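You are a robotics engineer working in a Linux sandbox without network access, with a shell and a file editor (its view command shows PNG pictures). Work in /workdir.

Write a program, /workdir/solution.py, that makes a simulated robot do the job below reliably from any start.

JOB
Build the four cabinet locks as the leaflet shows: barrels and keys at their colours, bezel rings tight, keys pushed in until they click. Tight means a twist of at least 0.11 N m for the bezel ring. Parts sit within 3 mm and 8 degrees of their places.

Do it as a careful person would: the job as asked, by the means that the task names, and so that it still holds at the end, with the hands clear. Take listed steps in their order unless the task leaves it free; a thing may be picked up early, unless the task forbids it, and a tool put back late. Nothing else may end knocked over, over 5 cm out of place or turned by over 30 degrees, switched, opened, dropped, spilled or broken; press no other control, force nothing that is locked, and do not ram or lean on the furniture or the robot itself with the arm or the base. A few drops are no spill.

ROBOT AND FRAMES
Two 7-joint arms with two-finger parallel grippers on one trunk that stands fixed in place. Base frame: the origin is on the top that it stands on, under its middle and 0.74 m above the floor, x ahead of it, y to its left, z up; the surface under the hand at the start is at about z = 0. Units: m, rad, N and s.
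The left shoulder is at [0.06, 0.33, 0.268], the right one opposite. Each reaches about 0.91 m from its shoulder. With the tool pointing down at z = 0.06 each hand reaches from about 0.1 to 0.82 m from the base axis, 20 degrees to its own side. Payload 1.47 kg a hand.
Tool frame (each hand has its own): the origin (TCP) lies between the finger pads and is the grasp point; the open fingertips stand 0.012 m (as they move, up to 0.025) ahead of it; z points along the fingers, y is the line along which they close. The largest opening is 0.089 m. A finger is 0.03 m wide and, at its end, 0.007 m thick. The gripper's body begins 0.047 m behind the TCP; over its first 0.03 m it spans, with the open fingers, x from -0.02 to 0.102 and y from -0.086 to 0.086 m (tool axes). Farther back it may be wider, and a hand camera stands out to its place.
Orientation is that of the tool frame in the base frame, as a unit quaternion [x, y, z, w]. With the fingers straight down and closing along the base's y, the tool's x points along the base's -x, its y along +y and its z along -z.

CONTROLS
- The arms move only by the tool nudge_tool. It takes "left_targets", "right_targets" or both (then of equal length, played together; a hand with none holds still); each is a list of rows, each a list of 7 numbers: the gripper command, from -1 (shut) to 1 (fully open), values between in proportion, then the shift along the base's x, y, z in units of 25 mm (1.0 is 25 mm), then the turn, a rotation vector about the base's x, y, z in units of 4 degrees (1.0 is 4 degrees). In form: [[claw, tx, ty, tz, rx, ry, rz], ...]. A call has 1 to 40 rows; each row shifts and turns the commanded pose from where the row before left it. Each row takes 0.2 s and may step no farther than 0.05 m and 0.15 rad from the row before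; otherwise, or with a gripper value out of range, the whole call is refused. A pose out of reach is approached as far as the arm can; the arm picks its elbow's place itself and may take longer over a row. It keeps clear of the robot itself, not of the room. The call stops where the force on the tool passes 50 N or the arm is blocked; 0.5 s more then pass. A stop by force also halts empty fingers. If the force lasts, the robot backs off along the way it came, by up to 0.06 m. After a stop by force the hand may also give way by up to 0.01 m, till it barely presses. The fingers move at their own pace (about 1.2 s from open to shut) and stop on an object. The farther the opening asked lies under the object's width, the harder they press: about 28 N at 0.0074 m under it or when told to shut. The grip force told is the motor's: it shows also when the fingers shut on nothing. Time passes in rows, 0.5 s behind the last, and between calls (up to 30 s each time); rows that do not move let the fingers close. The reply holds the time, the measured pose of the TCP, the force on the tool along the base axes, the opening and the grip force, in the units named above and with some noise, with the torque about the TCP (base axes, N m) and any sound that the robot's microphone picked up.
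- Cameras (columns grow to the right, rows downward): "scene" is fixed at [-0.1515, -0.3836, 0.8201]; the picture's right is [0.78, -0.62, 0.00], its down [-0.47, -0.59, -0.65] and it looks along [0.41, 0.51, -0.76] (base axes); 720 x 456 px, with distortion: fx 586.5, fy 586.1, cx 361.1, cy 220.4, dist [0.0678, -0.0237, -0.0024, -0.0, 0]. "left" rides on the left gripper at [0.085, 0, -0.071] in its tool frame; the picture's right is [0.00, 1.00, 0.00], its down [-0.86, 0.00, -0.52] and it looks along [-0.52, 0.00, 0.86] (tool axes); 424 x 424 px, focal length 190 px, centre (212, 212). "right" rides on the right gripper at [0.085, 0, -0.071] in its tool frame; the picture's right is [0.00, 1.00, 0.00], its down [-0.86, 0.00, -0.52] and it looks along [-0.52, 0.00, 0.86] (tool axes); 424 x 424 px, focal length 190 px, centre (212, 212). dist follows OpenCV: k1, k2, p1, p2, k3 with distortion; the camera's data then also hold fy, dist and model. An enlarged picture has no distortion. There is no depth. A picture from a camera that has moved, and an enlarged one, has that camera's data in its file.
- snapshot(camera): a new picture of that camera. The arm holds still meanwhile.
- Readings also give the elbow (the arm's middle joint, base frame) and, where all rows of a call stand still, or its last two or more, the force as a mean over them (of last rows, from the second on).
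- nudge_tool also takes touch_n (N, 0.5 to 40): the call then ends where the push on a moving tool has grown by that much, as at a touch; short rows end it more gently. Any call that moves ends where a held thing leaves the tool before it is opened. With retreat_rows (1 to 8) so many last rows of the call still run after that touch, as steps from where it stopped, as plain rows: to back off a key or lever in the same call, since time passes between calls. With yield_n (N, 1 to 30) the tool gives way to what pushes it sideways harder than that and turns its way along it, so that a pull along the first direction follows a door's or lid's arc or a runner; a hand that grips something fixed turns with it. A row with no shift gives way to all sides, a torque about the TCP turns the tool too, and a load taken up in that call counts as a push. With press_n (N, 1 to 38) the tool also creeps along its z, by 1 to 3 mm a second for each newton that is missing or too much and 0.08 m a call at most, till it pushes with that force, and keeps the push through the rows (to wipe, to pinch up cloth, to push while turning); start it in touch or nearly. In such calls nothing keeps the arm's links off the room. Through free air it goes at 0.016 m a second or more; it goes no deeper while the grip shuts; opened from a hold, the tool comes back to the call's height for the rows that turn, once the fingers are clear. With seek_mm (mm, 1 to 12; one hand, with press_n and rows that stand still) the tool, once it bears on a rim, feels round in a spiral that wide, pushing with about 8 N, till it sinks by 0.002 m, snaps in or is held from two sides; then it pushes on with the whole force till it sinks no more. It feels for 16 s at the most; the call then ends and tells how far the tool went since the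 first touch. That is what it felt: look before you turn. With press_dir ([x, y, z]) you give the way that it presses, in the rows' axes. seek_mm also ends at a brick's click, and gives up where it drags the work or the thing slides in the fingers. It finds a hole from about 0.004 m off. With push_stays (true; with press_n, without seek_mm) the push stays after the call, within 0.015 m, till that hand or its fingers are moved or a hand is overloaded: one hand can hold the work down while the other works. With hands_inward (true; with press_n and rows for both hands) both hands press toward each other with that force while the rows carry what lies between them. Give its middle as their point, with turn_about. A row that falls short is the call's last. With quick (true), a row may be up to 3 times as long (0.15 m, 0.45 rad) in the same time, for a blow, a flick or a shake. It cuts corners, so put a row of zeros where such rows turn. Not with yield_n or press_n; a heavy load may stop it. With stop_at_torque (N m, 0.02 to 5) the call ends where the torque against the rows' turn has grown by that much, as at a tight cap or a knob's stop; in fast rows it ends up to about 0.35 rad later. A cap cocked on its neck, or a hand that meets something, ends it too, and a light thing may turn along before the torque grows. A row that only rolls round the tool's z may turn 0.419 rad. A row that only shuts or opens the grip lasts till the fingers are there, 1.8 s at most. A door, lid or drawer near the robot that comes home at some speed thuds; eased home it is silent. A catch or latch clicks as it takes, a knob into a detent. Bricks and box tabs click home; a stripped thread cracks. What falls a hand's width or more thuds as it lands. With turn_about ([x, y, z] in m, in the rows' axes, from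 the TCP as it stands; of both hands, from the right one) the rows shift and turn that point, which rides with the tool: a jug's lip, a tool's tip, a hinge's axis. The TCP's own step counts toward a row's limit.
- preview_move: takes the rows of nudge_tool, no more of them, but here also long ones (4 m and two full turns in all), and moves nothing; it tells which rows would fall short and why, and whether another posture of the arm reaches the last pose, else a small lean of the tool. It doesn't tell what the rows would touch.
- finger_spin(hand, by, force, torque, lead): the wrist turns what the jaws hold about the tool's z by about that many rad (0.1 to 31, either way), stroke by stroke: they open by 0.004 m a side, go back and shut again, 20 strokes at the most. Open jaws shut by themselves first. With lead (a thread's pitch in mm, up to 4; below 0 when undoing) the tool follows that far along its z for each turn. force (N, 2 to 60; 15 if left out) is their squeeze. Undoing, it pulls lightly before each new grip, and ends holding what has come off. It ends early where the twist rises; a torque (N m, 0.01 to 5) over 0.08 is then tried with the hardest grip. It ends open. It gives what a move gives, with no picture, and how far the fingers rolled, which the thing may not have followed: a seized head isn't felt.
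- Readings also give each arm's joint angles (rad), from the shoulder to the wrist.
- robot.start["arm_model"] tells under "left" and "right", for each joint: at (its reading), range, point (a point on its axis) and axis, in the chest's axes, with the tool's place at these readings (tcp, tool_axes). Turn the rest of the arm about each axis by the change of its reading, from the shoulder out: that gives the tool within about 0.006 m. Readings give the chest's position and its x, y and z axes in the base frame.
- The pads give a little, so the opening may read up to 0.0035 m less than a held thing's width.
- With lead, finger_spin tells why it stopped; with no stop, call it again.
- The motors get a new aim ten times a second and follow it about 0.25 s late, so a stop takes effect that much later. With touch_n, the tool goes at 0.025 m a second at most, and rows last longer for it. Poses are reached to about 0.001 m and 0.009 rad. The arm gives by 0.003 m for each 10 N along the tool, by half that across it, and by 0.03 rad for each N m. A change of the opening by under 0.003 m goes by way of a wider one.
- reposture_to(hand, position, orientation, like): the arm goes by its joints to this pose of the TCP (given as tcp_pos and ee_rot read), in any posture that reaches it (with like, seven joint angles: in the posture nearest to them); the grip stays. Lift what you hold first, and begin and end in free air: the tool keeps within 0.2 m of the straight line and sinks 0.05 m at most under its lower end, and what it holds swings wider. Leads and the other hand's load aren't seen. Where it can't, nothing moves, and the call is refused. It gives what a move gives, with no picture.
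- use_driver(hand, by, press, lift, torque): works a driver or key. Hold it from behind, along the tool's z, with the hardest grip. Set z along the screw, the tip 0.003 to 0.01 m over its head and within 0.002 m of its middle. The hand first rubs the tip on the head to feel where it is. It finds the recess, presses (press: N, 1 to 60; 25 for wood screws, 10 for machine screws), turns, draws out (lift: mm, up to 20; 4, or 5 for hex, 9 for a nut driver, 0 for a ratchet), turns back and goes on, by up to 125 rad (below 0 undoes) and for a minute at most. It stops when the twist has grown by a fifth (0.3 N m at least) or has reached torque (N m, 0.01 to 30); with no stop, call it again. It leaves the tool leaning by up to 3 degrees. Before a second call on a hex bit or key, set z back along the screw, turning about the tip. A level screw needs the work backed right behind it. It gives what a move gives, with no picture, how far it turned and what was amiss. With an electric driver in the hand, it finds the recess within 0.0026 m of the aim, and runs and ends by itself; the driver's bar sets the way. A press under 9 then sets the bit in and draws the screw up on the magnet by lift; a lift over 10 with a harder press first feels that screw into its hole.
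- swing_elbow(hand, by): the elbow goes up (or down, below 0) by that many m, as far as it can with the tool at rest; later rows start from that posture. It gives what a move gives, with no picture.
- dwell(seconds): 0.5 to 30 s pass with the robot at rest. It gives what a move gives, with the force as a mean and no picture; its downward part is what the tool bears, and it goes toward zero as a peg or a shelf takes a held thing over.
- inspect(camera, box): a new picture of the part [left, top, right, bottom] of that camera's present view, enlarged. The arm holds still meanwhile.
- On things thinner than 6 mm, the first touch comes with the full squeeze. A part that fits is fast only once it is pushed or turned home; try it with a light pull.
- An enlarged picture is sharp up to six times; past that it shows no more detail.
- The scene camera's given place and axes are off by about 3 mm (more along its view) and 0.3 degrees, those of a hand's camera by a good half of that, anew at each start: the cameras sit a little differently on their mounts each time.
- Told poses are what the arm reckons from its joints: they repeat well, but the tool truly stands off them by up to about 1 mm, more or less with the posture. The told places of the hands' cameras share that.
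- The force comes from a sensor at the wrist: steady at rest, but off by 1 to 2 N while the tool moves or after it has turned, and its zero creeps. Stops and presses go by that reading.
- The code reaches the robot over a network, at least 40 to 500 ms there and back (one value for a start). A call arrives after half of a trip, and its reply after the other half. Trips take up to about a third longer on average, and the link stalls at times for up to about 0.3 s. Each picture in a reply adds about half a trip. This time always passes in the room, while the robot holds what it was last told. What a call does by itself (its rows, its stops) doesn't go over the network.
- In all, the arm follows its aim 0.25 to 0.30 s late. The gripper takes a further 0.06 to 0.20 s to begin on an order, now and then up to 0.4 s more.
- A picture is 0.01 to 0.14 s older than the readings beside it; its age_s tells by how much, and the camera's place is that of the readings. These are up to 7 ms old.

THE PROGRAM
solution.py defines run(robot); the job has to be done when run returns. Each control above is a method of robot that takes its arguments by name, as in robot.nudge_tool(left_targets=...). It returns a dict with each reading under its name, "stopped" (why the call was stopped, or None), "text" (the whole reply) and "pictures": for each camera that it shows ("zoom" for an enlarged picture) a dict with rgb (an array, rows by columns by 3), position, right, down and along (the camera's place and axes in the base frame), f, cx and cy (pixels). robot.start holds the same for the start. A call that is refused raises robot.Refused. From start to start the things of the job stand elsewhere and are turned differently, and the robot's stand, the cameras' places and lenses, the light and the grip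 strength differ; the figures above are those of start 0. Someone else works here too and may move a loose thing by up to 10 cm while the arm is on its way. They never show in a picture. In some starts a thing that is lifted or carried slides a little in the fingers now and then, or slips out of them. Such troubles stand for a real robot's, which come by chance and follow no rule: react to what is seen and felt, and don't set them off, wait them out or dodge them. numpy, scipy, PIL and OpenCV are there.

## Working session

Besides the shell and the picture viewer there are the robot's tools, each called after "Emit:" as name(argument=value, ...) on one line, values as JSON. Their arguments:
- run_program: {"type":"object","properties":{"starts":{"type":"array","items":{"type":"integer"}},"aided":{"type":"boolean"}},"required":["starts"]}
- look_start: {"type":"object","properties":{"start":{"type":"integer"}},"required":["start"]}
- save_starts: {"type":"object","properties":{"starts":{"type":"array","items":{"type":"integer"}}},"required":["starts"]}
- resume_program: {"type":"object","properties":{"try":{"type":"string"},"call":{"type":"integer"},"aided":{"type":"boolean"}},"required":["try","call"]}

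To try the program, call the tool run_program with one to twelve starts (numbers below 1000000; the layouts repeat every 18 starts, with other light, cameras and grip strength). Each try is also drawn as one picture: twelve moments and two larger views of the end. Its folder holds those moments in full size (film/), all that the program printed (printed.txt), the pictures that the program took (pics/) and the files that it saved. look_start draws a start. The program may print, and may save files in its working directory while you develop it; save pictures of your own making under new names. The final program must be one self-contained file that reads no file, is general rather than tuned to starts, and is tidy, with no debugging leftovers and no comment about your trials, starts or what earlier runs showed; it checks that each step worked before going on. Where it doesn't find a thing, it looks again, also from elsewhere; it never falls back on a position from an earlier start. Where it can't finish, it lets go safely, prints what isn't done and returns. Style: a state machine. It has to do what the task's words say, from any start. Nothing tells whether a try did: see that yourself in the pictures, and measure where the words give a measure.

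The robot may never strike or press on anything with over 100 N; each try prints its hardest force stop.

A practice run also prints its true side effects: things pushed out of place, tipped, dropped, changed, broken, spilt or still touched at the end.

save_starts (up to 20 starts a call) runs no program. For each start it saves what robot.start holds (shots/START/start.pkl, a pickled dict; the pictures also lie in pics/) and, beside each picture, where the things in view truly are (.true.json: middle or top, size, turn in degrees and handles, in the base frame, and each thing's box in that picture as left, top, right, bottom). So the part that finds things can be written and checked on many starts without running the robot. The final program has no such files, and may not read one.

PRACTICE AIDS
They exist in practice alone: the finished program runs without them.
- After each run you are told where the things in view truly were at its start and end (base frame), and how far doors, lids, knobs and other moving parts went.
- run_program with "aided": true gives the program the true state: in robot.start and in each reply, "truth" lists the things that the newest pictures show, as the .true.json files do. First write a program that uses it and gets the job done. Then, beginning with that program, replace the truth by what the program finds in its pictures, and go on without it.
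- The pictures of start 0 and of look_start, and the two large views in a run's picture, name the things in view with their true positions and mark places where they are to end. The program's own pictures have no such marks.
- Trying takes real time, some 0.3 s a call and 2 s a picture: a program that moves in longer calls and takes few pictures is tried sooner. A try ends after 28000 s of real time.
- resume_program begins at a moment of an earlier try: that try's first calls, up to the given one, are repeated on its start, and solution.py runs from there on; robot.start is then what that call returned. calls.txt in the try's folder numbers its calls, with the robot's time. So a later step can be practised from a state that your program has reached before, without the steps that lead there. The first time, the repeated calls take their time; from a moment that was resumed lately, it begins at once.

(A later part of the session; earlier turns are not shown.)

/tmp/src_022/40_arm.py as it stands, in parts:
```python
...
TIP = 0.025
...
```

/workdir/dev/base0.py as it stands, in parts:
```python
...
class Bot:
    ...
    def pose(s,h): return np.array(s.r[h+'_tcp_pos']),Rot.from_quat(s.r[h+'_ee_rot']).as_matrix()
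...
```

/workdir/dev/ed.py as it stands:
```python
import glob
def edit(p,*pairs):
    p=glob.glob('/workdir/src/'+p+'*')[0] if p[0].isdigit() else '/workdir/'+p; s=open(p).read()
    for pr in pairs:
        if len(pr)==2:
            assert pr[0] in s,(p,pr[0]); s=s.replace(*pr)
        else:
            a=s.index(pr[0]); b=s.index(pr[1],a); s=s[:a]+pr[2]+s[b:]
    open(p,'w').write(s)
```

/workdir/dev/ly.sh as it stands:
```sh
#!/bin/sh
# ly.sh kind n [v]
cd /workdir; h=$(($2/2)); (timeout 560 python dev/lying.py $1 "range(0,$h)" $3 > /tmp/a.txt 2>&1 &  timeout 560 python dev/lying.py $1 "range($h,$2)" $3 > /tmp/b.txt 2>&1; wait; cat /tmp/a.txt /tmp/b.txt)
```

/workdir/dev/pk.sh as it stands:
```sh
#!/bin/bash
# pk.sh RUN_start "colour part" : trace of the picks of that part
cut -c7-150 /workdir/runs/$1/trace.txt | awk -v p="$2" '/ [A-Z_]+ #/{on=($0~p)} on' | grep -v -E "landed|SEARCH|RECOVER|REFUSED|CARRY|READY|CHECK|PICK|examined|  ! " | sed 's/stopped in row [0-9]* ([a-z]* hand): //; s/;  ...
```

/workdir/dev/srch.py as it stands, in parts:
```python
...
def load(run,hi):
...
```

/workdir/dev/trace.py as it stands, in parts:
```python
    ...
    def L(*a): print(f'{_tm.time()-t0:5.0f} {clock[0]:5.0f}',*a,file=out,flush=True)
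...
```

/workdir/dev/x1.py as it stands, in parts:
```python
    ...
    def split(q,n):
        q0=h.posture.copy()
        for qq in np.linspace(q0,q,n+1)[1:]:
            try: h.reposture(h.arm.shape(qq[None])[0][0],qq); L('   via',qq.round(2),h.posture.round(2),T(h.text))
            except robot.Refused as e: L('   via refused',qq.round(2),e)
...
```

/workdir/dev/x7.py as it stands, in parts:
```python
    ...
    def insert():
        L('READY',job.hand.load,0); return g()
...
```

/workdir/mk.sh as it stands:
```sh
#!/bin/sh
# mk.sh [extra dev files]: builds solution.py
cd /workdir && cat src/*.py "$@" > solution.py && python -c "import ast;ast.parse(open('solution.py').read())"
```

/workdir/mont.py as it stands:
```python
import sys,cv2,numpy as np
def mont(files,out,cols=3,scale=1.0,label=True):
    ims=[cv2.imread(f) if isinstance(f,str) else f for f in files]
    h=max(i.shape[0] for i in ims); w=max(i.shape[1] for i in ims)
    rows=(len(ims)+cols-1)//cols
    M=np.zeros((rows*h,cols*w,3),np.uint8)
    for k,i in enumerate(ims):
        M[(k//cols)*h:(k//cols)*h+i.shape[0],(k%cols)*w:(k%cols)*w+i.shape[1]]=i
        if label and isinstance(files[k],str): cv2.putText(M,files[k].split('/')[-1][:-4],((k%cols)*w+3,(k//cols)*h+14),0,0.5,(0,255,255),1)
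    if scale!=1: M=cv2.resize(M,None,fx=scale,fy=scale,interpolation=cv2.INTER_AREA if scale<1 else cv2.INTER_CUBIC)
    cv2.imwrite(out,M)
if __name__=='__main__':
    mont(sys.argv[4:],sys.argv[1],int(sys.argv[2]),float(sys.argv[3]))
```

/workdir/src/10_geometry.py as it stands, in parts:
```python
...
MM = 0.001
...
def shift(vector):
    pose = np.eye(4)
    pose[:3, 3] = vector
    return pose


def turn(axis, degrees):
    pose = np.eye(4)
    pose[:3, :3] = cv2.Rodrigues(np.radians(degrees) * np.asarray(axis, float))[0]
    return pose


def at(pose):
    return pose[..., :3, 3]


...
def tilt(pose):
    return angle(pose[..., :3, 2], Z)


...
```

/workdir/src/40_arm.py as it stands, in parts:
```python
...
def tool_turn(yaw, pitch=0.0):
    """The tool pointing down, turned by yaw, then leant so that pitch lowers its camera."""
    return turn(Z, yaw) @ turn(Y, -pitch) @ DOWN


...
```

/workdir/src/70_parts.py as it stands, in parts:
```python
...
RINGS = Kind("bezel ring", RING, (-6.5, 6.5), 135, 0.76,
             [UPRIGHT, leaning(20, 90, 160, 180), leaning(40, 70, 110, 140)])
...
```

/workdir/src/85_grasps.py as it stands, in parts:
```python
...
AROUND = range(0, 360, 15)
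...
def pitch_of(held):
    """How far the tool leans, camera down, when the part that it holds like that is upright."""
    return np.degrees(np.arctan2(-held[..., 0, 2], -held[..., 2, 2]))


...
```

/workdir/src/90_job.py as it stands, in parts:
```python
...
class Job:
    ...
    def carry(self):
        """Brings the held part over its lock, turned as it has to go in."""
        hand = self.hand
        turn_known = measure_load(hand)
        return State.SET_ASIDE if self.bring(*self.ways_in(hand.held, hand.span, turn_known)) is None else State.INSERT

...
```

View /tmp/m.png

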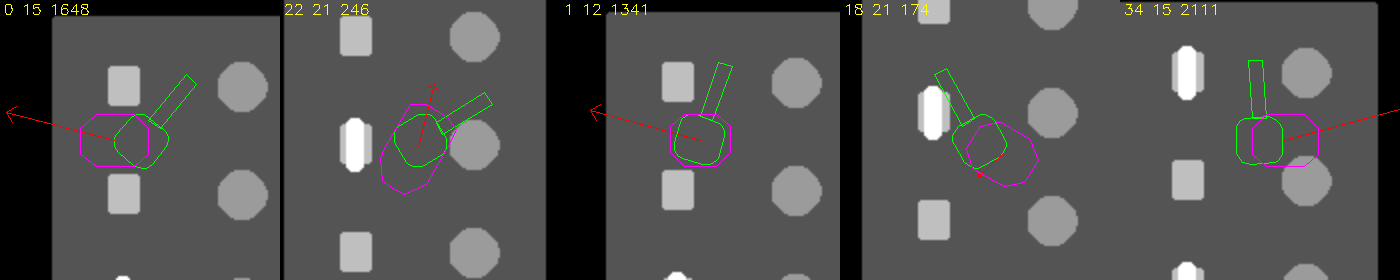

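```bash
cd /workdir && python - <<'E'
import sys; sys.path.insert(0,'/workdir/dev')
from ed import edit
edit('85',('''    starts = np.array([shift(top) @ tool_turn(spin, pitch) @ shift([-0.015 * np.sign(pitch), 0, -TIP])
                       for spin in AROUND[::2] for pitch in (0, -5, 5, -25, 25)])''','''    starts = np.array([shift(spot) @ tool_turn(spin, pitch) @ shift([-0.015 * np.sign(pitch), 0, -TIP])
                       for spot in top + np.outer([-6 * MM, 6 * MM], part.pose[:3, 2] * [1, 1, 0])
                       for spin in AROUND[::2] for pitch in (0, -5, 5, -25, 25)])'''))
E
dev/ly.sh b 40 v | grep -E "D\[|!|of"; dev/ly.sh k 40 | grep -E "!|of"
cat > dev/x8.py <<'E'

DROPS=(0,2,0,3); SKEW=0
_E7=EXPERIMENT
def EXPERIMENT(job,L):
    _E7(job,L); sv=job.survey
    def survey():
        r=sv()
        if job.scout.fixture[1,3]<-.03:
            p=[p for p in job.scout.parts if p.kind is RINGS and tilt(p.pose)<5][0]; p.pose=p.pose@turn(Y,180); p.score=.6; L('FLIPPED',at(p.pose))
        return r
    job.survey=survey
E
./mk.sh dev/trace.py dev/x7.py dev/x8.py
```

```text
1 L8 green [ 348 -179] h147 D[ 62 -36] A90[390 -60] OK
2 L15 yellow [  65 -231] h33 !the ye !the ye !the ye !the ye !the ye
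14 L2 blue [ 215 -212] h-50 D[ 51 -51] A0[330 -20] OK
barrel 19 of 20 steps 1.1
barrel 20 of 20 steps 1.1
key 20 of 20 steps 1.2
key 20 of 20 steps 1.05
```

Emit:
run_program(starts=[2,10,12,13,16,17], aided=true)

```text
start 2: the program ran to its end; ended at 1935 s after 1225 calls; force stops 0; side effects: none; picture: runs/031_start2/film.png
truly, at the start (base frame, m): lock housing middle [0.357, 0.109, 0.018], turned -5.0 degrees; red barrel middle [0.336, -0.085, 0.017], turned 74.0 degrees; lock housing middle [0.153, 0.163, 0.018], turned 21.0 degrees; yellow barrel middle [0.21, -0.124, 0.025], turned 106.0 degrees; lock housing middle [0.328, 0.002, 0.013], turned 90.0 degrees; green barrel middle [0.384, -0.078, 0.017], turned -57.0 degrees; lock housing middle [0.127, -0.01, 0.018], turned 48.0 degrees; blue barrel middle [0.249, -0.157, 0.025], turned -90.0 degrees; bezel ring middle [0.065, 0.134, 0.007], turned 144.0 degrees; red key middle [0.249, -0.216, 0.033], turned -90.0 degrees; bezel ring middle [0.329, 0.248, 0.015], turned -40.0 degrees; yellow key middle [0.357, -0.216, 0.033], turned -90.0 degrees; bezel ring middle [0.272, 0.384, 0.007], turned 122.0 degrees; green key middle [0.195, -0.216, 0.033], turned -90.0 degrees; bezel ring middle [0.388, 0.306, 0.015], turned 160.0 degrees; blue key middle [0.303, -0.216, 0.033], turned -90.0 degrees
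truly, at the end (base frame, m): lock housing middle [0.246, 0.021, 0.028], turned 87.0 degrees; red barrel middle [0.246, 0.132, 0.032], turned 88.0 degrees; lock housing middle [0.246, 0.077, 0.028], turned 88.0 degrees; lock housing middle [0.246, 0.132, 0.028], turned 86.0 degrees; green barrel middle [0.246, 0.021, 0.032], turned -90.0 degrees; lock housing middle [0.246, -0.035, 0.028], turned 88.0 degrees; blue barrel middle [0.246, -0.035, 0.032], turned -91.0 degrees; bezel ring middle [0.246, 0.077, 0.045], turned 155.0 degrees; red key middle [0.247, 0.132, 0.049], turned -92.0 degrees; bezel ring middle [0.246, 0.132, 0.045], turned -68.0 degrees; yellow key middle [0.246, 0.077, 0.049], turned -90.0 degrees; bezel ring middle [0.246, -0.035, 0.045], turned 62.0 degrees; green key middle [0.246, 0.021, 0.049], turned 90.0 degrees; bezel ring middle [0.246, 0.021, 0.045], turned 95.0 degrees; blue key middle [0.247, -0.035, 0.049], turned 90.0 degrees; cabinet lock leaflet middle [0.567, 0.133, 0.133], turned -89.0 degrees

start 10: the program ran to its end; ended at 2616 s after 1639 calls; force stops 0; side effects: none; picture: runs/031_start10/film.png
truly, at the start (base frame, m): lock housing middle [0.254, -0.109, 0.028], turned 104.0 degrees; red barrel middle [0.353, -0.257, 0.025], turned -90.0 degrees; lock housing middle [0.224, 0.082, 0.018], turned 45.0 degrees; yellow barrel middle [0.173, -0.071, 0.017], turned 103.0 degrees; lock housing middle [0.125, 0.244, 0.018], turned -117.0 degrees; green barrel middle [0.559, -0.254, 0.017], turned -155.0 degrees; lock housing middle [0.431, -0.159, 0.018], turned -21.0 degrees; blue barrel middle [0.386, -0.166, 0.017], turned -101.0 degrees; bezel ring middle [0.217, 0.164, 0.015], turned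 -4.0 degrees; red key middle [0.299, -0.316, 0.033], turned -90.0 degrees; bezel ring middle [0.18, 0.255, 0.007], turned 161.0 degrees; yellow key middle [0.407, -0.316, 0.033], turned -90.0 degrees; bezel ring middle [0.275, 0.2, 0.015], turned -105.0 degrees; green key middle [0.245, -0.316, 0.033], turned -90.0 degrees; bezel ring middle [0.289, 0.304, 0.007], turned 121.0 degrees; blue key middle [0.353, -0.316, 0.033], turned -90.0 degrees
truly, at the end (base frame, m): lock housing middle [0.296, 0.032, 0.028], turned 86.0 degrees; red barrel middle [0.296, 0.032, 0.032], turned -94.0 degrees; lock housing middle [0.296, -0.023, 0.028], turned 86.0 degrees; lock housing middle [0.296, -0.135, 0.028], turned 86.0 degrees; green barrel middle [0.296, -0.08, 0.032], turned 85.0 degrees; lock housing middle [0.296, -0.08, 0.028], turned 88.0 degrees; blue barrel middle [0.296, -0.135, 0.032], turned -89.0 degrees; bezel ring middle [0.296, 0.032, 0.045], turned -17.0 degrees; red key middle [0.298, 0.018, 0.054], turned -48.0 degrees; bezel ring middle [0.296, -0.08, 0.045], turned 140.0 degrees; yellow key middle [0.296, -0.023, 0.049], turned 90.0 degrees; bezel ring middle [0.296, -0.023, 0.045], turned -141.0 degrees; green key middle [0.297, -0.08, 0.049], turned 86.0 degrees; bezel ring middle [0.296, -0.135, 0.045], turned 85.0 degrees; blue key middle [0.296, -0.135, 0.049], turned -90.0 degrees; cabinet lock leaflet middle [0.591, 0.002, 0.133], turned -96.0 degrees
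Not done: the red lock lacks its key (the key was not found).

start 12: the program ran to its end; ended at 2073 s after 1371 calls; force stops 0; side effects: none; picture: runs/031_start12/film.png
truly, at the start (base frame, m): lock housing middle [0.354, 0.036, 0.018], turned 55.0 degrees; red barrel middle [0.336, -0.213, 0.025], turned -134.0 degrees; lock housing middle [0.078, 0.015, 0.018], turned 111.0 degrees; yellow barrel middle [0.219, -0.121, 0.017], turned 106.0 degrees; lock housing middle [0.077, 0.217, 0.018], turned -147.0 degrees; green barrel middle [0.373, -0.202, 0.025], turned -14.0 degrees; lock housing middle [0.153, -0.034, 0.018], turned -42.0 degrees; blue barrel middle [0.318, -0.152, 0.007], turned 0.0 degrees; bezel ring middle [0.14, 0.1, 0.007], turned -26.0 degrees; red key middle [0.299, -0.266, 0.033], turned -90.0 degrees; bezel ring middle [0.395, 0.246, 0.015], turned 116.0 degrees; yellow key middle [0.407, -0.266, 0.033], turned -90.0 degrees; bezel ring middle [0.422, 0.103, 0.007], turned 134.0 degrees; green key middle [0.245, -0.266, 0.033], turned -90.0 degrees; bezel ring middle [0.416, 0.186, 0.015], turned 14.0 degrees; blue key middle [0.353, -0.266, 0.033], turned -90.0 degrees
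truly, at the end (base frame, m): lock housing middle [0.296, 0.082, 0.028], turned 86.0 degrees; lock housing middle [0.296, -0.03, 0.028], turned -94.0 degrees; lock housing middle [0.296, -0.086, 0.028], turned -93.0 degrees; green barrel middle [0.296, -0.03, 0.032], turned -90.0 degrees; lock housing middle [0.296, 0.026, 0.028], turned -92.0 degrees; blue barrel middle [0.296, -0.086, 0.032], turned -85.0 degrees; bezel ring middle [0.296, 0.026, 0.045], turned -55.0 degrees; red key middle [0.296, 0.081, 0.049], turned -90.0 degrees; bezel ring middle [0.296, -0.086, 0.045], turned 69.0 degrees; yellow key middle [0.295, 0.026, 0.049], turned -91.0 degrees; bezel ring middle [0.296, 0.082, 0.045], turned 135.0 degrees; green key middle [0.296, -0.03, 0.049], turned 90.0 degrees; bezel ring middle [0.296, -0.03, 0.045], turned -18.0 degrees; blue key middle [0.296, -0.086, 0.049], turned 94.0 degrees; cabinet lock leaflet middle [0.606, -0.002, 0.133], turned -91.0 degrees

start 13: the program ran to its end; ended at 2244 s after 1140 calls; force stops 0; side effects: none; picture: runs/031_start13/film.png
truly, at the start (base frame, m): lock housing middle [0.356, 0.344, 0.026], turned -61.0 degrees; red barrel middle [0.267, -0.141, 0.025], turned 71.0 degrees; lock housing middle [0.149, 0.035, 0.018], turned -147.0 degrees; yellow barrel middle [0.228, -0.129, 0.025], turned -138.0 degrees; lock housing middle [0.435, 0.066, 0.018], turned 164.0 degrees; green barrel middle [0.365, -0.187, 0.025], turned 135.0 degrees; lock housing middle [0.204, 0.019, 0.018], turned -133.0 degrees; blue barrel middle [0.302, -0.064, 0.027], turned 52.0 degrees; bezel ring middle [0.061, 0.215, 0.007], turned 66.0 degrees; red key middle [0.299, -0.216, 0.033], turned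 -90.0 degrees; bezel ring middle [0.282, 0.225, 0.015], turned 131.0 degrees; yellow key middle [0.407, -0.216, 0.033], turned -90.0 degrees; bezel ring middle [0.391, 0.21, 0.012], turned -89.0 degrees; green key middle [0.245, -0.216, 0.033], turned -90.0 degrees; bezel ring middle [0.511, 0.316, 0.007], turned -92.0 degrees; blue key middle [0.353, -0.216, 0.033], turned -90.0 degrees
truly, at the end (base frame, m): lock housing middle [0.296, -0.035, 0.028], turned -93.0 degrees; lock housing middle [0.296, 0.02, 0.028], turned -93.0 degrees; lock housing middle [0.296, 0.076, 0.028], turned 88.0 degrees; lock housing middle [0.296, 0.133, 0.028], turned -92.0 degrees; blue barrel middle [0.296, -0.035, 0.032], turned 88.0 degrees; bezel ring middle [0.296, 0.02, 0.045], turned 72.0 degrees; red key middle [0.296, 0.133, 0.049], turned -93.0 degrees; bezel ring middle [0.296, 0.133, 0.045], turned 122.0 degrees; yellow key middle [0.296, 0.076, 0.049], turned 88.0 degrees; bezel ring middle [0.296, 0.076, 0.045], turned -93.0 degrees; green key middle [0.297, 0.019, 0.049], turned -90.0 degrees; bezel ring middle [0.296, -0.035, 0.045], turned -148.0 degrees; blue key middle [0.296, -0.035, 0.049], turned -92.0 degrees; cabinet lock leaflet middle [0.604, 0.03, 0.133], turned -90.0 degrees

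start 16: the program ran to its end; ended at 2556 s after 1488 calls; force stops 0; side effects: none; picture: runs/031_start16/film.png
truly, at the start (base frame, m): lock housing middle [0.222, 0.241, 0.026], turned -24.0 degrees; red barrel middle [0.37, -0.267, 0.025], turned 83.0 degrees; lock housing middle [0.107, 0.087, 0.018], turned -102.0 degrees; yellow barrel middle [0.182, -0.157, 0.017], turned -51.0 degrees; lock housing middle [0.509, 0.203, 0.018], turned -49.0 degrees; green barrel middle [0.449, -0.155, 0.017], turned 96.0 degrees; lock housing middle [0.165, -0.013, 0.018], turned -169.0 degrees; blue barrel middle [0.262, -0.149, 0.027], turned 28.0 degrees; bezel ring middle [0.121, 0.193, 0.007], turned -109.0 degrees; red key middle [0.299, -0.316, 0.033], turned -90.0 degrees; bezel ring middle [0.325, 0.175, 0.015], turned -42.0 degrees; yellow key middle [0.407, -0.316, 0.033], turned -90.0 degrees; bezel ring middle [0.382, 0.213, 0.015], turned 177.0 degrees; green key middle [0.245, -0.316, 0.033], turned -90.0 degrees; bezel ring middle [0.451, 0.165, 0.011], turned 149.0 degrees; blue key middle [0.353, -0.316, 0.033], turned -90.0 degrees
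truly, at the end (base frame, m): lock housing middle [0.296, -0.08, 0.028], turned -93.0 degrees; red barrel middle [0.296, 0.032, 0.032], turned 85.0 degrees; lock housing middle [0.296, -0.023, 0.028], turned -92.0 degrees; lock housing middle [0.296, -0.136, 0.028], turned -94.0 degrees; green barrel middle [0.296, -0.08, 0.032], turned 87.0 degrees; lock housing middle [0.296, 0.032, 0.028], turned -93.0 degrees; blue barrel middle [0.296, -0.136, 0.032], turned -96.0 degrees; bezel ring middle [0.296, -0.136, 0.045], turned -133.0 degrees; red key middle [0.297, 0.032, 0.049], turned -94.0 degrees; bezel ring middle [0.296, 0.032, 0.045], turned -78.0 degrees; yellow key middle [0.295, -0.023, 0.049], turned -94.0 degrees; bezel ring middle [0.296, -0.023, 0.045], turned 123.0 degrees; green key middle [0.296, -0.08, 0.049], turned 87.0 degrees; bezel ring middle [0.296, -0.08, 0.045], turned 106.0 degrees; blue key middle [0.295, -0.122, 0.054], turned 120.0 degrees; cabinet lock leaflet middle [0.581, -0.142, 0.133], turned -89.0 degrees
Not done: the blue lock lacks its key (the key was not found).

start 17: the program ran to its end; ended at 3593 s after 2146 calls; force stops 0; side effects: none; picture: runs/031_start17/film.png
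truly, at the start (base frame, m): lock housing middle [0.305, 0.048, 0.028], turned 25.0 degrees; red barrel middle [0.398, 0.016, 0.017], turned -100.0 degrees; lock housing middle [0.431, 0.393, 0.018], turned 4.0 degrees; yellow barrel middle [0.207, -0.096, 0.017], turned -157.0 degrees; lock housing middle [0.399, 0.263, 0.026], turned -95.0 degrees; green barrel middle [0.397, -0.055, 0.017], turned 162.0 degrees; lock housing middle [0.171, -0.018, 0.018], turned 140.0 degrees; blue barrel middle [0.268, -0.151, 0.025], turned -168.0 degrees; bezel ring middle [0.123, 0.261, 0.007], turned -111.0 degrees; red key middle [0.299, -0.216, 0.033], turned -90.0 degrees; bezel ring middle [0.318, 0.262, 0.015], turned -96.0 degrees; yellow key middle [0.407, -0.216, 0.033], turned -90.0 degrees; bezel ring middle [0.333, 0.315, 0.015], turned -90.0 degrees; green key middle [0.245, -0.216, 0.033], turned -90.0 degrees; bezel ring middle [0.442, 0.142, 0.007], turned 152.0 degrees; blue key middle [0.353, -0.216, 0.033], turned -90.0 degrees
truly, at the end (base frame, m): lock housing middle [0.296, 0.132, 0.028], turned -90.0 degrees; red barrel middle [0.296, 0.132, 0.032], turned 85.0 degrees; lock housing middle [0.297, -0.033, 0.03], turned -90.0 degrees; yellow barrel middle [0.295, 0.076, 0.032], turned 90.0 degrees; lock housing middle [0.296, 0.02, 0.028], turned -94.0 degrees; green barrel middle [0.296, 0.02, 0.032], turned 86.0 degrees; lock housing middle [0.296, 0.076, 0.028], turned 88.0 degrees; blue barrel middle [0.298, -0.032, 0.035], turned -90.0 degrees; bezel ring middle [0.299, -0.03, 0.047], turned -19.0 degrees; red key middle [0.297, 0.132, 0.053], turned 83.0 degrees; bezel ring middle [0.296, 0.132, 0.045], turned -133.0 degrees; yellow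 key middle [0.295, 0.076, 0.049], turned -90.0 degrees; bezel ring middle [0.296, 0.02, 0.045], turned -143.0 degrees; green key middle [0.297, 0.02, 0.049], turned -94.0 degrees; bezel ring middle [0.296, 0.076, 0.045], turned 146.0 degrees; blue key middle [0.364, -0.28, 0.003], turned -39.0 degrees
Not done: the red lock lacks its key (the red key is in, but not as it should be).
Not done: the blue lock lacks its bezel ring, key (its part could not be brought into place).
```

```bash
cd /workdir; grep -c DRAG runs/031_*/trace.txt; dev/pk.sh 031_start10 "red key" | tail -42; echo; dev/pk.sh 031_start16 "blue key" | tail -22
```

```text
runs/031_start10/trace.txt:2
runs/031_start12/trace.txt:0
runs/031_start13/trace.txt:1
runs/031_start16/trace.txt:0
runs/031_start17/trace.txt:1
runs/031_start2/trace.txt:0
 1693 feel #1000 left 1.2 off [0.7, -0.2] F [0.3, 0.2, 0.6] w 22.8
 1699 TRUE [0.363, -0.09, 0.003] 90 red key
 1704 note #1009 red key [370.7, -101.7, 3.5] tilt 87.7 yaw 29.3 0.59
 2088 grasp right [377.0, -113.0, 27.6] tilt 122.3 yaw 119.3 held [-13.5, -0.0, 23.8] tilt 150.0 yaw 90.0
 2090 sight #1287 red key [0.2, -1.1, -0.0] 0.51
 2094 feel #1289 left -0.6 off [0.4, 0.6] F [0.1, 0.3, 0.3] w 32.0
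 2095 shut 22.8 F [0.0, 0.4, 0.3]
 2098 load #1294 [-2.2, -0.3, 2.6] swing 0.1 True
 2108 INSERT #1300 red red key
 2109 load #1302 [-0.3, -0.1, 0.5] swing 0.1 True
 2110 sight #1304 bezel ring [-0.1, 0.1, 0.0] 0.78
 2110 fit_spin 0.83 yaw -1.5
 2114 feel #1306 left 27.0 off [1.3, 1.6] F [-0.3, 0.5, 1.5] w 22.8
 2117 feel #1309 left 28.6 off [1.1, 1.5] F [-0.3, 0.3, 1.0] w 22.8
 2123 feel #1312 left 1.9 off [0.7, -0.1] F [-0.5, -2.0, 4.7] w 0.0
 2123 MISHAP the red key is no longer in the fingers
 2132 TRUE [0.296, 0.03, 0.029] 11 lock housing
 2132 TRUE [0.296, 0.029, 0.034] 11 red barrel
 2136 check #1321 red key [0.2, 3.6, 2.8] tilt 8.5 yaw -67.1 0.39
 2141 check #1324 red key [-2.8, 4.0, 2.2] tilt 3.5 yaw -62.7 0.29
 2147 check #1328 red key [-11.0, 1.8, -10.0] tilt 5.0 yaw -90.5 0.28
 2147 MISHAP the red key does not sit in its place
 2183 note #1347 red key [289.5, 34.2, 57.6] tilt 76.8 yaw -160.7 0.41
 2199 grasp right [287.2, 36.6, 81.6] tilt 148.1 yaw 107.3 held [10.0, 0.0, 22.0] tilt 135.0 yaw -90.0
 2202 sight #1352 red key [0.1, 0.4, 0.0] 0.43
 2205 feel #1354 left -0.3 off [-0.2, 0.1] F [0.3, -0.3, 0.0] w 32.4
 2207 shut 23.7 F [0.4, 0.3, 0.3]
 2210 load #1359 [0.3, -0.0, -0.1] swing 0.6 True
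 2217 INSERT #1367 red red key
 2218 load #1369 [0.1, -0.3, -0.2] swing 0.0 True
 2219 sight #1371 bezel ring [-0.6, -5.6, 0.0] 0.51
 2219 fit_spin 0.84 yaw -1.1
 2223 feel #1373 left 30.2 off [0.1, 0.2] F [0.4, 0.4, 1.0] w 23.7
 2226 feel #1376 left 30.0 off [0.7, 0.1] F [-0.1, -0.8, 1.2] w 23.7
 2230 feel #1379 left 29.8 off [0.0, 0.2] F [0.3, 0.2, 0.7] w 23.7
 2235 feel #1382 left 4.6 off [1.4, -1.3] F [-0.1, -4.7, 10.6] w 23.7
 2252 check #1392 red key [2.9, -1.6, -5.3] tilt 0.5 yaw -38.5 0.32
 2259 check #1396 red key [-3.2, 1.8, -12.2] tilt 4.2 yaw 81.6 0.36
 2266 check #1400 red key [-4.6, 3.0, 3.6] tilt 5.3 yaw -3.9 0.36
 2266 MISHAP the red key does not sit in its place
 2600 FINISH #1636 red red key
 2616 END mishaps 12 cpu 306 MB 337 [3, 4, 4, 4]

 1737 feel #992 left 3.3 off [-0.0, -0.4] F [0.1, -0.1, 0.5] w 23.7
 1745 TRUE [0.43, -0.134, 0.003] 90 blue key
 1751 note #1001 blue key [429.7, -119.7, 3.4] tilt 88.4 yaw -177.3 0.56
 1762 grasp left [429.1, -107.2, 26.9] tilt 121.6 yaw -87.3 held [-13.5, 0.0, 23.0] tilt 150.0 yaw 90.0
 1765 sight #1008 blue key [-1.2, -1.2, -0.0] 0.56
 1770 feel #1010 left -0.2 off [0.1, -0.4] F [0.2, 0.3, 0.3] w 32.0
 1772 shut 23.0 F [0.6, 0.4, 0.7]
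 1776 load #1015 [-3.5, 0.1, 3.5] swing 0.3 True
 1782 INSERT #1020 blue blue key
 1784 load #1022 [0.1, -0.0, -0.0] swing 0.2 True
 1785 sight #1024 bezel ring [0.2, 0.8, 0.0] 0.85
 1785 fit_spin 0.82 yaw -2.8
 1789 feel #1026 left 28.4 off [0.1, 0.2] F [0.1, -0.1, 0.4] w 23.0
 1794 feel #1029 left 28.1 off [0.0, 0.1] F [-0.4, 0.5, 0.9] w 23.0
 1798 feel #1032 left 27.9 off [0.2, -0.5] F [-0.1, -0.1, 0.3] w 23.0
 1804 feel #1035 left 3.7 off [0.1, 0.2] F [-1.2, 3.4, 7.8] w 23.0
 1822 check #1045 blue key [4.5, -1.3, -3.8] tilt 3.9 yaw 83.7 0.36
 1830 check #1049 blue key [5.4, -1.7, -2.9] tilt 1.8 yaw -92.6 0.41
 1836 check #1052 blue key [4.2, -0.5, -14.1] tilt 12.4 yaw -89.3 0.39
 1836 MISHAP the blue key does not sit in its place
 2542 FINISH #1485 blue blue key
 2556 END mishaps 6 cpu 203 MB 299 [4, 4, 4, 3]
```

```bash
cd /workdir && dev/pk.sh 031_start17 "blue" | grep -v "fit_spin" | head -120 | cut -c1-130
```

```text
 422 grasp left [430.5, 393.1, 44.5] tilt 180.0 yaw 9.7 held [0.0, -0.0, 27.0] tilt 180.0 yaw 135.0
 424 sight #276 housing [-0.2, 0.0, -0.0] 0.87
 428 feel #278 left 0.0 off [-0.0, -0.3] F [-0.1, -0.2, 0.0] w 30.4
 429 shut 21.2 F [-0.3, -0.1, 0.2]
 433 load #283 [-0.3, 0.1, 0.1] swing 0.0 True
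 436 INSERT #285 blue housing
 437 load #287 [0.1, 0.1, -0.1] swing 0.2 True
 438 sight #289 nest [-0.1, -0.3, -0.0] 0.85
 443 feel #291 left 2.8 off [0.6, 0.1] F [-1.4, 2.1, 5.0] w 21.2
 455 check #300 housing [0.3, -0.9, 0.4] tilt 0.1 yaw -5.1 0.83
 684 grasp right [267.5, -151.5, 54.7] tilt 180.0 yaw 6.3 held [0.0, 0.0, 29.7] tilt 180.0 yaw 105.0
 687 sight #472 blue barrel [0.1, 0.3, 0.0] 0.71
 690 feel #474 left -0.5 off [-0.0, -0.1] F [-0.5, 0.0, -0.1] w 23.6
 692 shut 14.4 F [-0.5, 0.2, 0.3]
 698 shut 0.0 F [-0.5, -0.3, 0.3]
 698 DROPPED blue barrel
 699 TRUE [0.275, -0.199, 0.015] 88 blue barrel
 699 MISHAP the blue barrel is no longer in the fingers
 1039 note #693 blue barrel [275.0, -199.0, 15.0] tilt 86.8 yaw -83.1 0.62
 1046 grasp left [273.2, -184.4, 36.2] tilt 176.8 yaw -83.1 held [13.5, 0.0, 22.0] tilt 90.0 yaw -60.2
 1048 sight #698 blue barrel [0.1, 0.1, 0.0] 0.75
 1052 feel #700 left 0.6 off [-0.1, 0.0] F [0.0, 0.0, -0.1] w 21.2
 1054 shut 12.8 F [0.1, 0.1, -0.2]
 1057 load #705 [-0.2, 0.1, 0.3] swing 0.3 True
 1057 SET_ASIDE #705 blue blue barrel
 1059 load #707 [0.1, 0.0, -0.1] swing 0.1 True
 1069 feel #711 left 3.8 off [-0.3, -0.4] F [0.1, 0.2, 0.6] w 12.8
 1074 TRUE [0.43, -0.02, 0.007] 88 blue barrel
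 1080 note #720 blue barrel [429.6, -20.5, 7.3] tilt 84.8 yaw -89.9 0.71
 1085 grasp left [429.6, -34.4, 31.0] tilt 155.2 yaw -89.9 held [-2.7, -0.0, 27.4] tilt 120.0 yaw -0.0
 1088 sight #725 blue barrel [0.2, -0.8, 0.0] 0.73
 1091 feel #727 left -0.9 off [-0.3, 0.5] F [0.1, 0.0, 0.1] w 23.2
 1093 shut 14.8 F [0.0, 0.1, 0.5]
 1096 load #732 [-0.0, 0.1, -0.1] swing 1.0 True
 1096 SET_ASIDE #732 blue blue barrel
 1098 load #734 [-0.3, -0.1, 0.1] swing 1.2 True
 1110 feel #738 left 3.7 off [-0.3, -0.1] F [-0.3, 0.0, 0.9] w 14.8
 1126 note #748 blue barrel [430.0, 40.8, 17.0] tilt 0.0 yaw -116.1 0.78
 1129 grasp right [430.0, 40.8, 46.7] tilt 180.0 yaw 63.9 held [0.0, 0.0, 29.7] tilt 180.0 yaw -180.0
 1131 sight #753 blue barrel [-0.4, -0.4, -0.0] 0.78
 1135 feel #755 left 0.0 off [-0.2, -0.1] F [0.2, 0.1, 0.1] w 23.6
 1137 shut 14.8 F [0.1, 0.2, 0.3]
 1140 load #760 [-0.2, 0.1, 0.0] swing 0.5 True
 1142 INSERT #762 blue blue barrel
 1144 load #764 [-0.1, 0.0, 0.2] swing 0.1 True
 1146 sight #766 housing [0.5, -0.2, -0.0] 0.83
 1150 feel #768 left 0.8 off [-0.1, 0.0] F [-0.2, 0.2, 0.0] w 14.8
 1161 check #777 blue barrel [0.7, 0.2, 0.6] tilt 0.0 yaw -1.2 0.77
 1584 grasp right [132.8, 251.2, 30.1] tilt 158.0 yaw -47.2 held [-4.3, 0.0, 27.2] tilt 158.0 yaw 47.2
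 1587 sight #925 bezel ring [-0.5, 0.1, 0.0] 0.80
 1590 feel #927 left -0.0 off [-0.2, -0.2] F [0.2, 0.3, 0.0] w 37.2
 1591 shut 28.8 F [0.3, 0.4, 0.3]
 1594 load #932 [-0.1, 0.1, -0.3] swing 0.5 False
 1598 INSERT #934 blue bezel ring
 1599 load #936 [0.0, 0.0, -0.1] swing 0.5 False
 1601 sight #938 blue barrel [0.8, 0.6, -0.0] 0.75
 1604 feel #940 left 3.1 off [-0.3, 0.1] F [-0.2, -0.6, 0.7] w 28.8
 1608 TIGHTEN #943 blue bezel ring
 1612 sight #948 bezel ring [0.7, 0.4, 0.0] 0.85
 1616 feel #950 left -0.2 off [-0.4, 0.1] F [0.1, -0.1, -0.4] w 38.0
 1680 spin fingers rolled: 18.151 | strokes: 7 2.567 [0.296, -0.0347, 0.0672]
 1703 spin fingers rolled: 0.541 | strokes: 2 | stopped: the twist at the wrist rose to the torque asked for -0.848 [0.296, -0.034
 1712 check #959 bezel ring [0.4, 0.7, 0.7] tilt 0.9 yaw -1.7 0.87
 2123 grasp left [353.0, -215.8, 66.0] tilt 180.0 yaw 0.1 held [-0.0, 0.0, 18.0] tilt 180.0 yaw -0.0
 2125 sight #1219 blue key [-1.0, 0.0, 0.0] 0.58
 2129 feel #1221 left -0.4 off [-0.4, 0.2] F [0.1, -0.1, 0.2] w 14.8
 2130 shut 6.4 F [0.1, -1.6, 0.2]
 2136 shut 0.0 F [-0.2, 0.1, 0.2]
 2136 DROPPED blue key
 2137 MISHAP the blue key is no longer in the fingers
 2165 note #1247 blue key [448.7, -107.6, 3.5] tilt 87.3 yaw 17.1 0.55
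 2169 grasp right [446.3, -99.6, 28.9] tilt 167.7 yaw -72.9 held [13.5, 0.0, 23.0] tilt 105.0 yaw -90.0
 2172 sight #1252 blue key [-0.1, -0.6, -0.0] 0.58
 2176 feel #1254 left 0.3 off [-0.0, -0.1] F [-0.4, -0.1, 0.1] w 31.6
 2177 shut 23.6 F [-0.3, -0.2, 0.4]
 2181 load #1259 [-0.0, 0.1, -0.1] swing 1.1 True
 2181 SET_ASIDE #1259 blue blue key
 2182 load #1261 [-0.0, 0.1, 0.0] swing 0.4 True
 2191 feel #1265 left 3.6 off [-0.2, -0.4] F [0.1, -0.1, 0.0] w 23.6
 2211 note #1277 blue key [210.1, -80.4, 4.8] tilt 100.3 yaw 29.9 0.53
 2225 grasp right [215.3, -89.4, 28.5] tilt 124.7 yaw 119.9 held [-13.5, 0.0, 22.0] tilt 135.0 yaw 90.0
 2227 sight #1283 blue key [1.1, -0.7, -0.0] 0.49
 2231 feel #1285 left -0.0 off [0.0, -0.2] F [0.2, 0.2, -0.2] w 32.4
 2232 shut 22.8 F [-0.2, 0.1, 0.1]
 2236 load #1290 [-2.6, 0.2, 3.5] swing 0.1 True
 2248 INSERT #1300 blue blue key
 2249 load #1302 [0.0, 0.1, 0.2] swing 0.2 True
 2251 sight #1304 bezel ring [0.5, -0.4, 0.0] 0.66
 2255 feel #1306 left 27.5 off [0.9, 1.1] F [-0.1, -0.3, 2.4] w 22.8
 2259 feel #1309 left 29.4 off [0.7, 0.9] F [-0.3, -0.2, 1.1] w 22.8
 2262 feel #1312 left 29.4 off [1.4, 0.9] F [-0.3, 0.0, 1.4] w 22.8
 2267 feel #1315 left 27.3 off [1.2, 1.6] F [-0.3, -0.4, 2.1] w 22.8
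 2271 feel #1318 left 27.1 off [1.8, 0.6] F [-0.5, -0.5, 2.6] w 22.8
 2275 feel #1321 left 28.8 off [2.0, 0.7] F [0.0, 0.3, 1.9] w 22.8
 2279 feel #1324 left 28.6 off [1.0, 0.8] F [0.3, -0.1, 0.5] w 22.8
 2283 feel #1327 left 25.3 off [0.8, 0.7] F [-0.1, -0.1, 0.1] w 22.8
 2289 feel #1330 left 1.9 off [0.6, 0.4] F [-0.3, 0.0, 4.5] w 22.8
 2305 check #1340 blue key [3.8, 6.3, -12.2] tilt 2.6 yaw -0.6 0.38
 2313 check #1344 blue key [6.0, 3.0, 5.0] tilt 5.4 yaw 82.7 0.30
 2320 check #1348 blue key [11.0, 1.9, -6.9] tilt 6.5 yaw -90.8 0.35
 2320 MISHAP the blue key does not sit in its place
 3545 grasp left [300.5, -43.7, 81.8] tilt 137.1 yaw -91.7 held [10.0, 0.0, 23.0] tilt 150.0 yaw -90.0
 3546 sight #2117 blue key [-0.0, 0.4, 0.0] 0.44
 3550 feel #2119 left -0.1 off [-0.1, 0.1] F [0.0, 0.2, -0.2] w 32.0
 3551 shut 22.8 F [-1.3, -0.9, 0.9]
 3555 load #2124 [0.3, 0.3, 0.6] swing 0.8 True
 3560 INSERT #2126 blue blue key
 3561 load #2128 [-0.4, 0.0, -0.1] swing 0.3 True
 3563 sight #2130 bezel ring [-0.1, -0.1, -0.0] 0.26
 3563 MISHAP the blue lock does not look as it was left
 3563 SET_ASIDE #2130 blue blue key
 3564 load #2132 [-0.3, -0.0, 0.0] swing 0.7 True
 3574 feel #2136 left 19.4 off [-0.2, 0.3] F [0.0, -0.1, 0.2] w 22.8
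 3584 TRUE [0.364, -0.28, 0.003] 90 blue key
 3584 FINISH #2143 blue blue key
 3593 END mishaps 8 cpu 427 MB 321 [3, 4, 4, 2]
```

```bash
cd /workdir && cat > /tmp/kl.py <<'E'
exec(open('/workdir/dev/lib.py').read())
import os
if not os.path.exists('/tmp/kl.pkl'):
    keep=[]
    for fn in sorted(glob.glob('/workdir/runs/03[01]_*/views.pkl')+glob.glob('/workdir/runs/029_*/views.pkl')):
        f=open(fn,'rb')
        while True:
            try: e=pickle.load(f)
            except EOFError: break
            if e['load'] and 'key' in e['load'] and abs(e['held'][1,0])>.7:
                T=[t for t in e['truth'] or [] if t['name']==e['load']]
                e['T']=T and T[0]; e['run']=fn.split('/')[3]; keep.append(e)
    pickle.dump(keep,open('/tmp/kl.pkl','wb'))
E=pickle.load(open('/tmp/kl.pkl','rb')); print(len(E), E[0]['T'])
for e in E:
    if not e['T']: continue
    b=e['pose']@e['held']; c=carry(b,-.015*Z); d=(np.array(e['T']['centre'])-c)
    print(e['run'][1:],e['n'],e['tag'][:6],(at(e['held'])*1000).round(1)[[0,2]],f"p{pitch_of(e['held']):.0f}",'err key-frame',(d@b[:3,:3]*1000).round(1),'tilt',round(tilt(b)),e['T']['tilt'])
E
timeout 500 python /tmp/kl.py | cut -c1-110 | grep -v "^29" | tail -100
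```

```text
30_start2 971 carry [13.7 23.2] p-60 err key-frame [-0.2 -0.1  0.8] tilt 87 90
30_start2 983 insert [13.7 23.4] p-62 err key-frame [ 0.9 -0.6  0.1] tilt 0 1
30_start2 985 insert [13.6 23.4] p-63 err key-frame [ 0.9 -0.9  0.3] tilt 1 1
30_start5 1086 carry [25.6 34.7] p-120 err key-frame [-1.1 -3.2  1.3] tilt 102 90
30_start5 1088 set_as [23.6 38. ] p-120 err key-frame [-0.2  0.7  2. ] tilt 102 90
30_start5 1114 carry [13.6 23.8] p-60 err key-frame [-0.4  0.9  1.4] tilt 89 90
30_start5 1116 set_as [13.4 23.5] p-61 err key-frame [-0.2  0.4  1.4] tilt 90 90
30_start5 1230 carry [-13.4  22.5] p-90 err key-frame [-0.2  0.3  1.3] tilt 86 90
30_start5 1232 set_as [-13.2  22.1] p-91 err key-frame [-0.5 -0.2  1. ] tilt 87 90
30_start5 1258 carry [-13.9  23.5] p30 err key-frame [-0.3  1.2 -0. ] tilt 86 90
30_start5 1263 insert [-18.1  27.7] p30 err key-frame [-0.5  6.4  1.5] tilt 0 4
30_start5 1265 insert [-18.2  27.9] p30 err key-frame [-0.5  6.6  1.6] tilt 0 4
30_start5 1309 carry [13.2 23.5] p-60 err key-frame [-0.   0.9  1.1] tilt 89 90
30_start5 1319 insert [13.3 23. ] p-61 err key-frame [ 0.2 -0.4 -0. ] tilt 0 0
30_start5 1321 insert [13.5 22.9] p-61 err key-frame [ 0.1 -0.3 -0.2] tilt 0 0
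31_start10 988 carry [-13.6  22.5] p-105 err key-frame [-1.4 -0.9  1.1] tilt 91 90
31_start10 990 set_as [-15.6  24.5] p-105 err key-frame [-0.9  1.6  1.9] tilt 90 90
31_start10 1053 carry [13.4 23.4] p-60 err key-frame [-0.2 -1.2 -1. ] tilt 93 90
31_start10 1057 insert [14.2 21.6] p-55 err key-frame [ 0.2 -1.  -1.9] tilt 0 2
31_start10 1059 insert [14.2 21.8] p-56 err key-frame [ 0.2 -1.1 -2.8] tilt 1 2
31_start10 1162 carry [-38.6   8. ] p60 err key-frame [ 0.2 -0.7  0.6] tilt 91 90
31_start10 1164 set_as [-38.8   7.7] p60 err key-frame [ 0.2 -0.9  0.3] tilt 91 90
31_start10 1189 carry [13.8 23.7] p-60 err key-frame [-0.9 -0.   0.2] tilt 92 90
31_start10 1201 insert [13.4 23.7] p-59 err key-frame [-0.3 -0.6  0.2] tilt 0 2
31_start10 1203 insert [13.2 23.9] p-58 err key-frame [-0.7 -0.4  0.5] tilt 1 2
31_start10 1294 carry [-13.2  23.4] p30 err key-frame [-0.5  0.6  0. ] tilt 88 90
31_start10 1302 insert [-15.3  26. ] p30 err key-frame [-0.3  3.4  1.2] tilt 0 4
31_start10 1304 insert [-15.6  26.4] p30 err key-frame [-0.2  3.9  1.6] tilt 0 4
31_start10 1359 carry [ 9.5 22. ] p-45 err key-frame [-0.   0.7  1. ] tilt 77 80
31_start10 1369 insert [ 9.8 21.8] p-45 err key-frame [ 0.5  1.1 -0.2] tilt 0 3
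31_start10 1371 insert [ 9.9 21.7] p-45 err key-frame [ 0.2  1.1 -0.4] tilt 0 3
31_start12 990 carry [ 5.4 22.7] p-90 err key-frame [ 0.4 -0.4  0.8] tilt 92 90
31_start12 992 set_as [ 5.1 22.8] p-89 err key-frame [ 0.3 -0.3  1.1] tilt 92 90
31_start12 1018 carry [-13.8  23.5] p30 err key-frame [-0.4  0.8 -0. ] tilt 86 90
31_start12 1022 insert [-18.1  27.9] p30 err key-frame [-0.3  5.9  1.6] tilt 0 4
31_start12 1024 insert [-18.1  27.9] p30 err key-frame [-0.2  6.   1.7] tilt 0 4
31_start12 1183 carry [41.5 14.8] p-75 err key-frame [ 0.5 -0.4  2.2] tilt 90 90
31_start12 1185 set_as [41.7 14.7] p-74 err key-frame [ 0.6 -0.4  2. ] tilt 90 90
31_start12 1216 carry [13.7 23.5] p-60 err key-frame [-0.4  0.5  0.9] tilt 87 90
31_start12 1228 insert [14.  23.2] p-62 err key-frame [ 0.3 -0.5 -0.1] tilt 0 2
31_start12 1230 insert [14.1 23.1] p-63 err key-frame [ 0.3 -0.8 -0.2] tilt 1 2
31_start12 1324 carry [13.3 23.4] p-60 err key-frame [0.4 0.1 1.4] tilt 89 90
31_start12 1336 insert [13.3 23.2] p-61 err key-frame [0.4 0.4 1. ] tilt 0 2
31_start12 1338 insert [13.2 23.2] p-62 err key-frame [0.4 0.2 1.1] tilt 1 2
31_start13 837 carry [-13.3  22.4] p-105 err key-frame [0.4 0.2 1. ] tilt 88 90
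31_start13 839 set_as [-13.5  22.3] p-105 err key-frame [0.1 0.2 1.2] tilt 88 90
31_start13 864 carry [13.6 23.7] p-60 err key-frame [-0.3 -0.3  1.4] tilt 89 90
31_start13 876 insert [13.6 23.8] p-61 err key-frame [ 0.8 -0.6  1. ] tilt 0 1
31_start13 878 insert [13.5 24. ] p-62 err key-frame [ 0.8 -0.5  1.2] tilt 0 1
31_start13 951 carry [-9.7 21.5] p-105 err key-frame [ 0.1 -3.6  0. ] tilt 100 90
31_start13 953 set_as [-10.9  22.4] p-94 err key-frame [0.3 0.3 0.8] tilt 89 90
31_start13 979 carry [-13.7  22.9] p30 err key-frame [ 0.2  0.7 -0.1] tilt 87 90
31_start13 986 insert [-13.4  23.1] p30 err key-frame [-0.1  0.3  1.1] tilt 0 3
31_start13 988 insert [-13.2  22.9] p30 err key-frame [-0.2  0.   1.1] tilt 0 3
31_start13 1094 carry [13.  23.8] p-60 err key-frame [-0.1 -0.3  0.7] tilt 89 90
31_start13 1106 insert [13.3 23.4] p-61 err key-frame [ 0.2 -0.3  0.9] tilt 0 0
31_start13 1108 insert [13.3 23.4] p-62 err key-frame [ 0.4 -0.6  0.8] tilt 1 0
31_start16 906 carry [13.4 22.5] p-60 err key-frame [ 0.8 -1.9 -0.8] tilt 93 90
31_start16 918 insert [13.  22.4] p-59 err key-frame [ 0.2 -0.9  0.1] tilt 0 4
31_start16 920 insert [13.  22.5] p-58 err key-frame [ 0.5 -0.7  0.1] tilt 1 4
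31_start16 986 carry [-5.9 22.6] p-90 err key-frame [-0.2 -0.   1.1] tilt 88 90
31_start16 988 set_as [-6.2 23. ] p-91 err key-frame [-0.3  0.1  1.4] tilt 88 90
31_start16 1015 carry [-13.7  22.6] p30 err key-frame [0.1 0.2 1.3] tilt 88 90
31_start16 1022 insert [-17.2  26.1] p30 err key-frame [-0.6  5.4  1.9] tilt 0 3
31_start16 1024 insert [-17.1  26. ] p30 err key-frame [-0.6  5.3  1.9] tilt 0 3
31_start17 1038 carry [-13.3  21.2] p120 err key-frame [ 0.5 -0.9  0.5] tilt 180 180
31_start17 1040 set_as [-13.1  21.1] p120 err key-frame [ 0.3 -0.8  0.7] tilt 180 180
31_start17 1072 carry [-10.2  16.8] p120 err key-frame [-0.2 -1.4  1.3] tilt 180 180
31_start17 1074 set_as [-9.7 16.8] p120 err key-frame [-0.1 -1.   1.8] tilt 180 180
31_start17 1580 carry [-9.9 16.9] p120 err key-frame [0.7 0.8 1.1] tilt 180 180
31_start17 1582 set_as [-9.5 16.7] p120 err key-frame [0.5 1.  1.6] tilt 179 180
31_start17 1831 carry [-10.   16.6] p120 err key-frame [1.1 0.5 0.9] tilt 180 180
31_start17 1833 set_as [-9.9 16.2] p120 err key-frame [0.9 0.8 1.2] tilt 180 180
31_start17 1862 carry [-9.7 16.6] p120 err key-frame [0.7 0.9 0.7] tilt 180 180
31_start17 1864 set_as [-9.  16.3] p120 err key-frame [0.5 1.  1.5] tilt 179 180
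31_start17 1902 carry [-10.1  16.4] p120 err key-frame [-0.2 -0.3  1.2] tilt 180 180
31_start17 1904 set_as [-9.8 16.2] p120 err key-frame [-0.5 -0.3  1.6] tilt 180 180
31_start17 1932 carry [-9.9 16.8] p120 err key-frame [-0.5 -0.8  0.7] tilt 180 180
31_start17 1934 set_as [-9.1 16.4] p120 err key-frame [-0.7 -0.7  1.6] tilt 180 180
31_start17 1962 carry [-9.5 16.6] p120 err key-frame [-0.5 -0.2  1.5] tilt 180 180
31_start17 1964 set_as [-9.1 16.1] p120 err key-frame [-0.7 -0.4  2. ] tilt 180 180
31_start17 1997 carry [-9.5 16.9] p120 err key-frame [-0.5  0.   1.2] tilt 180 180
31_start17 1999 set_as [-10.2  17.4] p120 err key-frame [-0.8 -0.   0.4] tilt 180 180
31_start17 2030 carry [ 5.3 18.7] p-150 err key-frame [-0.5  0.6  1. ] tilt 180 180
31_start17 2032 set_as [ 5.1 18.8] p-150 err key-frame [-0.7  0.4  1.1] tilt 180 180
31_start17 2124 carry [ 9.8 23.3] p-30 err key-frame [-0.4  1.   1.7] tilt 73 77
31_start17 2128 insert [10.1 23.9] p-29 err key-frame [0.3 1.4 1.3] tilt 0 4
31_start17 2130 insert [ 9.7 23.8] p-29 err key-frame [0.3 0.9 1.4] tilt 0 4
31_start17 2132 set_as [ 9.7 23.8] p-29 err key-frame [0.3 0.9 1.4] tilt 0 4
31_start2 942 carry [10.3 17.4] p-45 err key-frame [-0.5 -0.6  1.3] tilt 90 90
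31_start2 953 insert [10.4 17.3] p-45 err key-frame [-0.  -0.7  1. ] tilt 0 1
31_start2 955 insert [10.8 16.9] p-45 err key-frame [ 0.5 -0.9  0.5] tilt 0 1
31_start2 1052 carry [13.3 23.4] p-60 err key-frame [-0.2  0.1  1.3] tilt 89 90
31_start2 1061 insert [13.4 23. ] p-61 err key-frame [-1.  -0.5  0.9] tilt 0 2
31_start2 1063 insert [13.6 23.1] p-61 err key-frame [-1.2 -0.4  0.7] tilt 0 2
31_start2 1157 carry [-0.5 22.9] p-90 err key-frame [0.4 0.5 0.4] tilt 89 90
31_start2 1159 set_as [-0.7 22.8] p-90 err key-frame [0.2 0.4 0.6] tilt 89 90
31_start2 1185 carry [-13.2  22.9] p30 err key-frame [0.2 0.1 0.6] tilt 88 90
31_start2 1189 insert [-13.6  22.7] p30 err key-frame [-0.4  0.6  0.2] tilt 0 2
31_start2 1191 insert [-13.4  22.4] p30 err key-frame [-0.2  0.4  0.2] tilt 0 2
```

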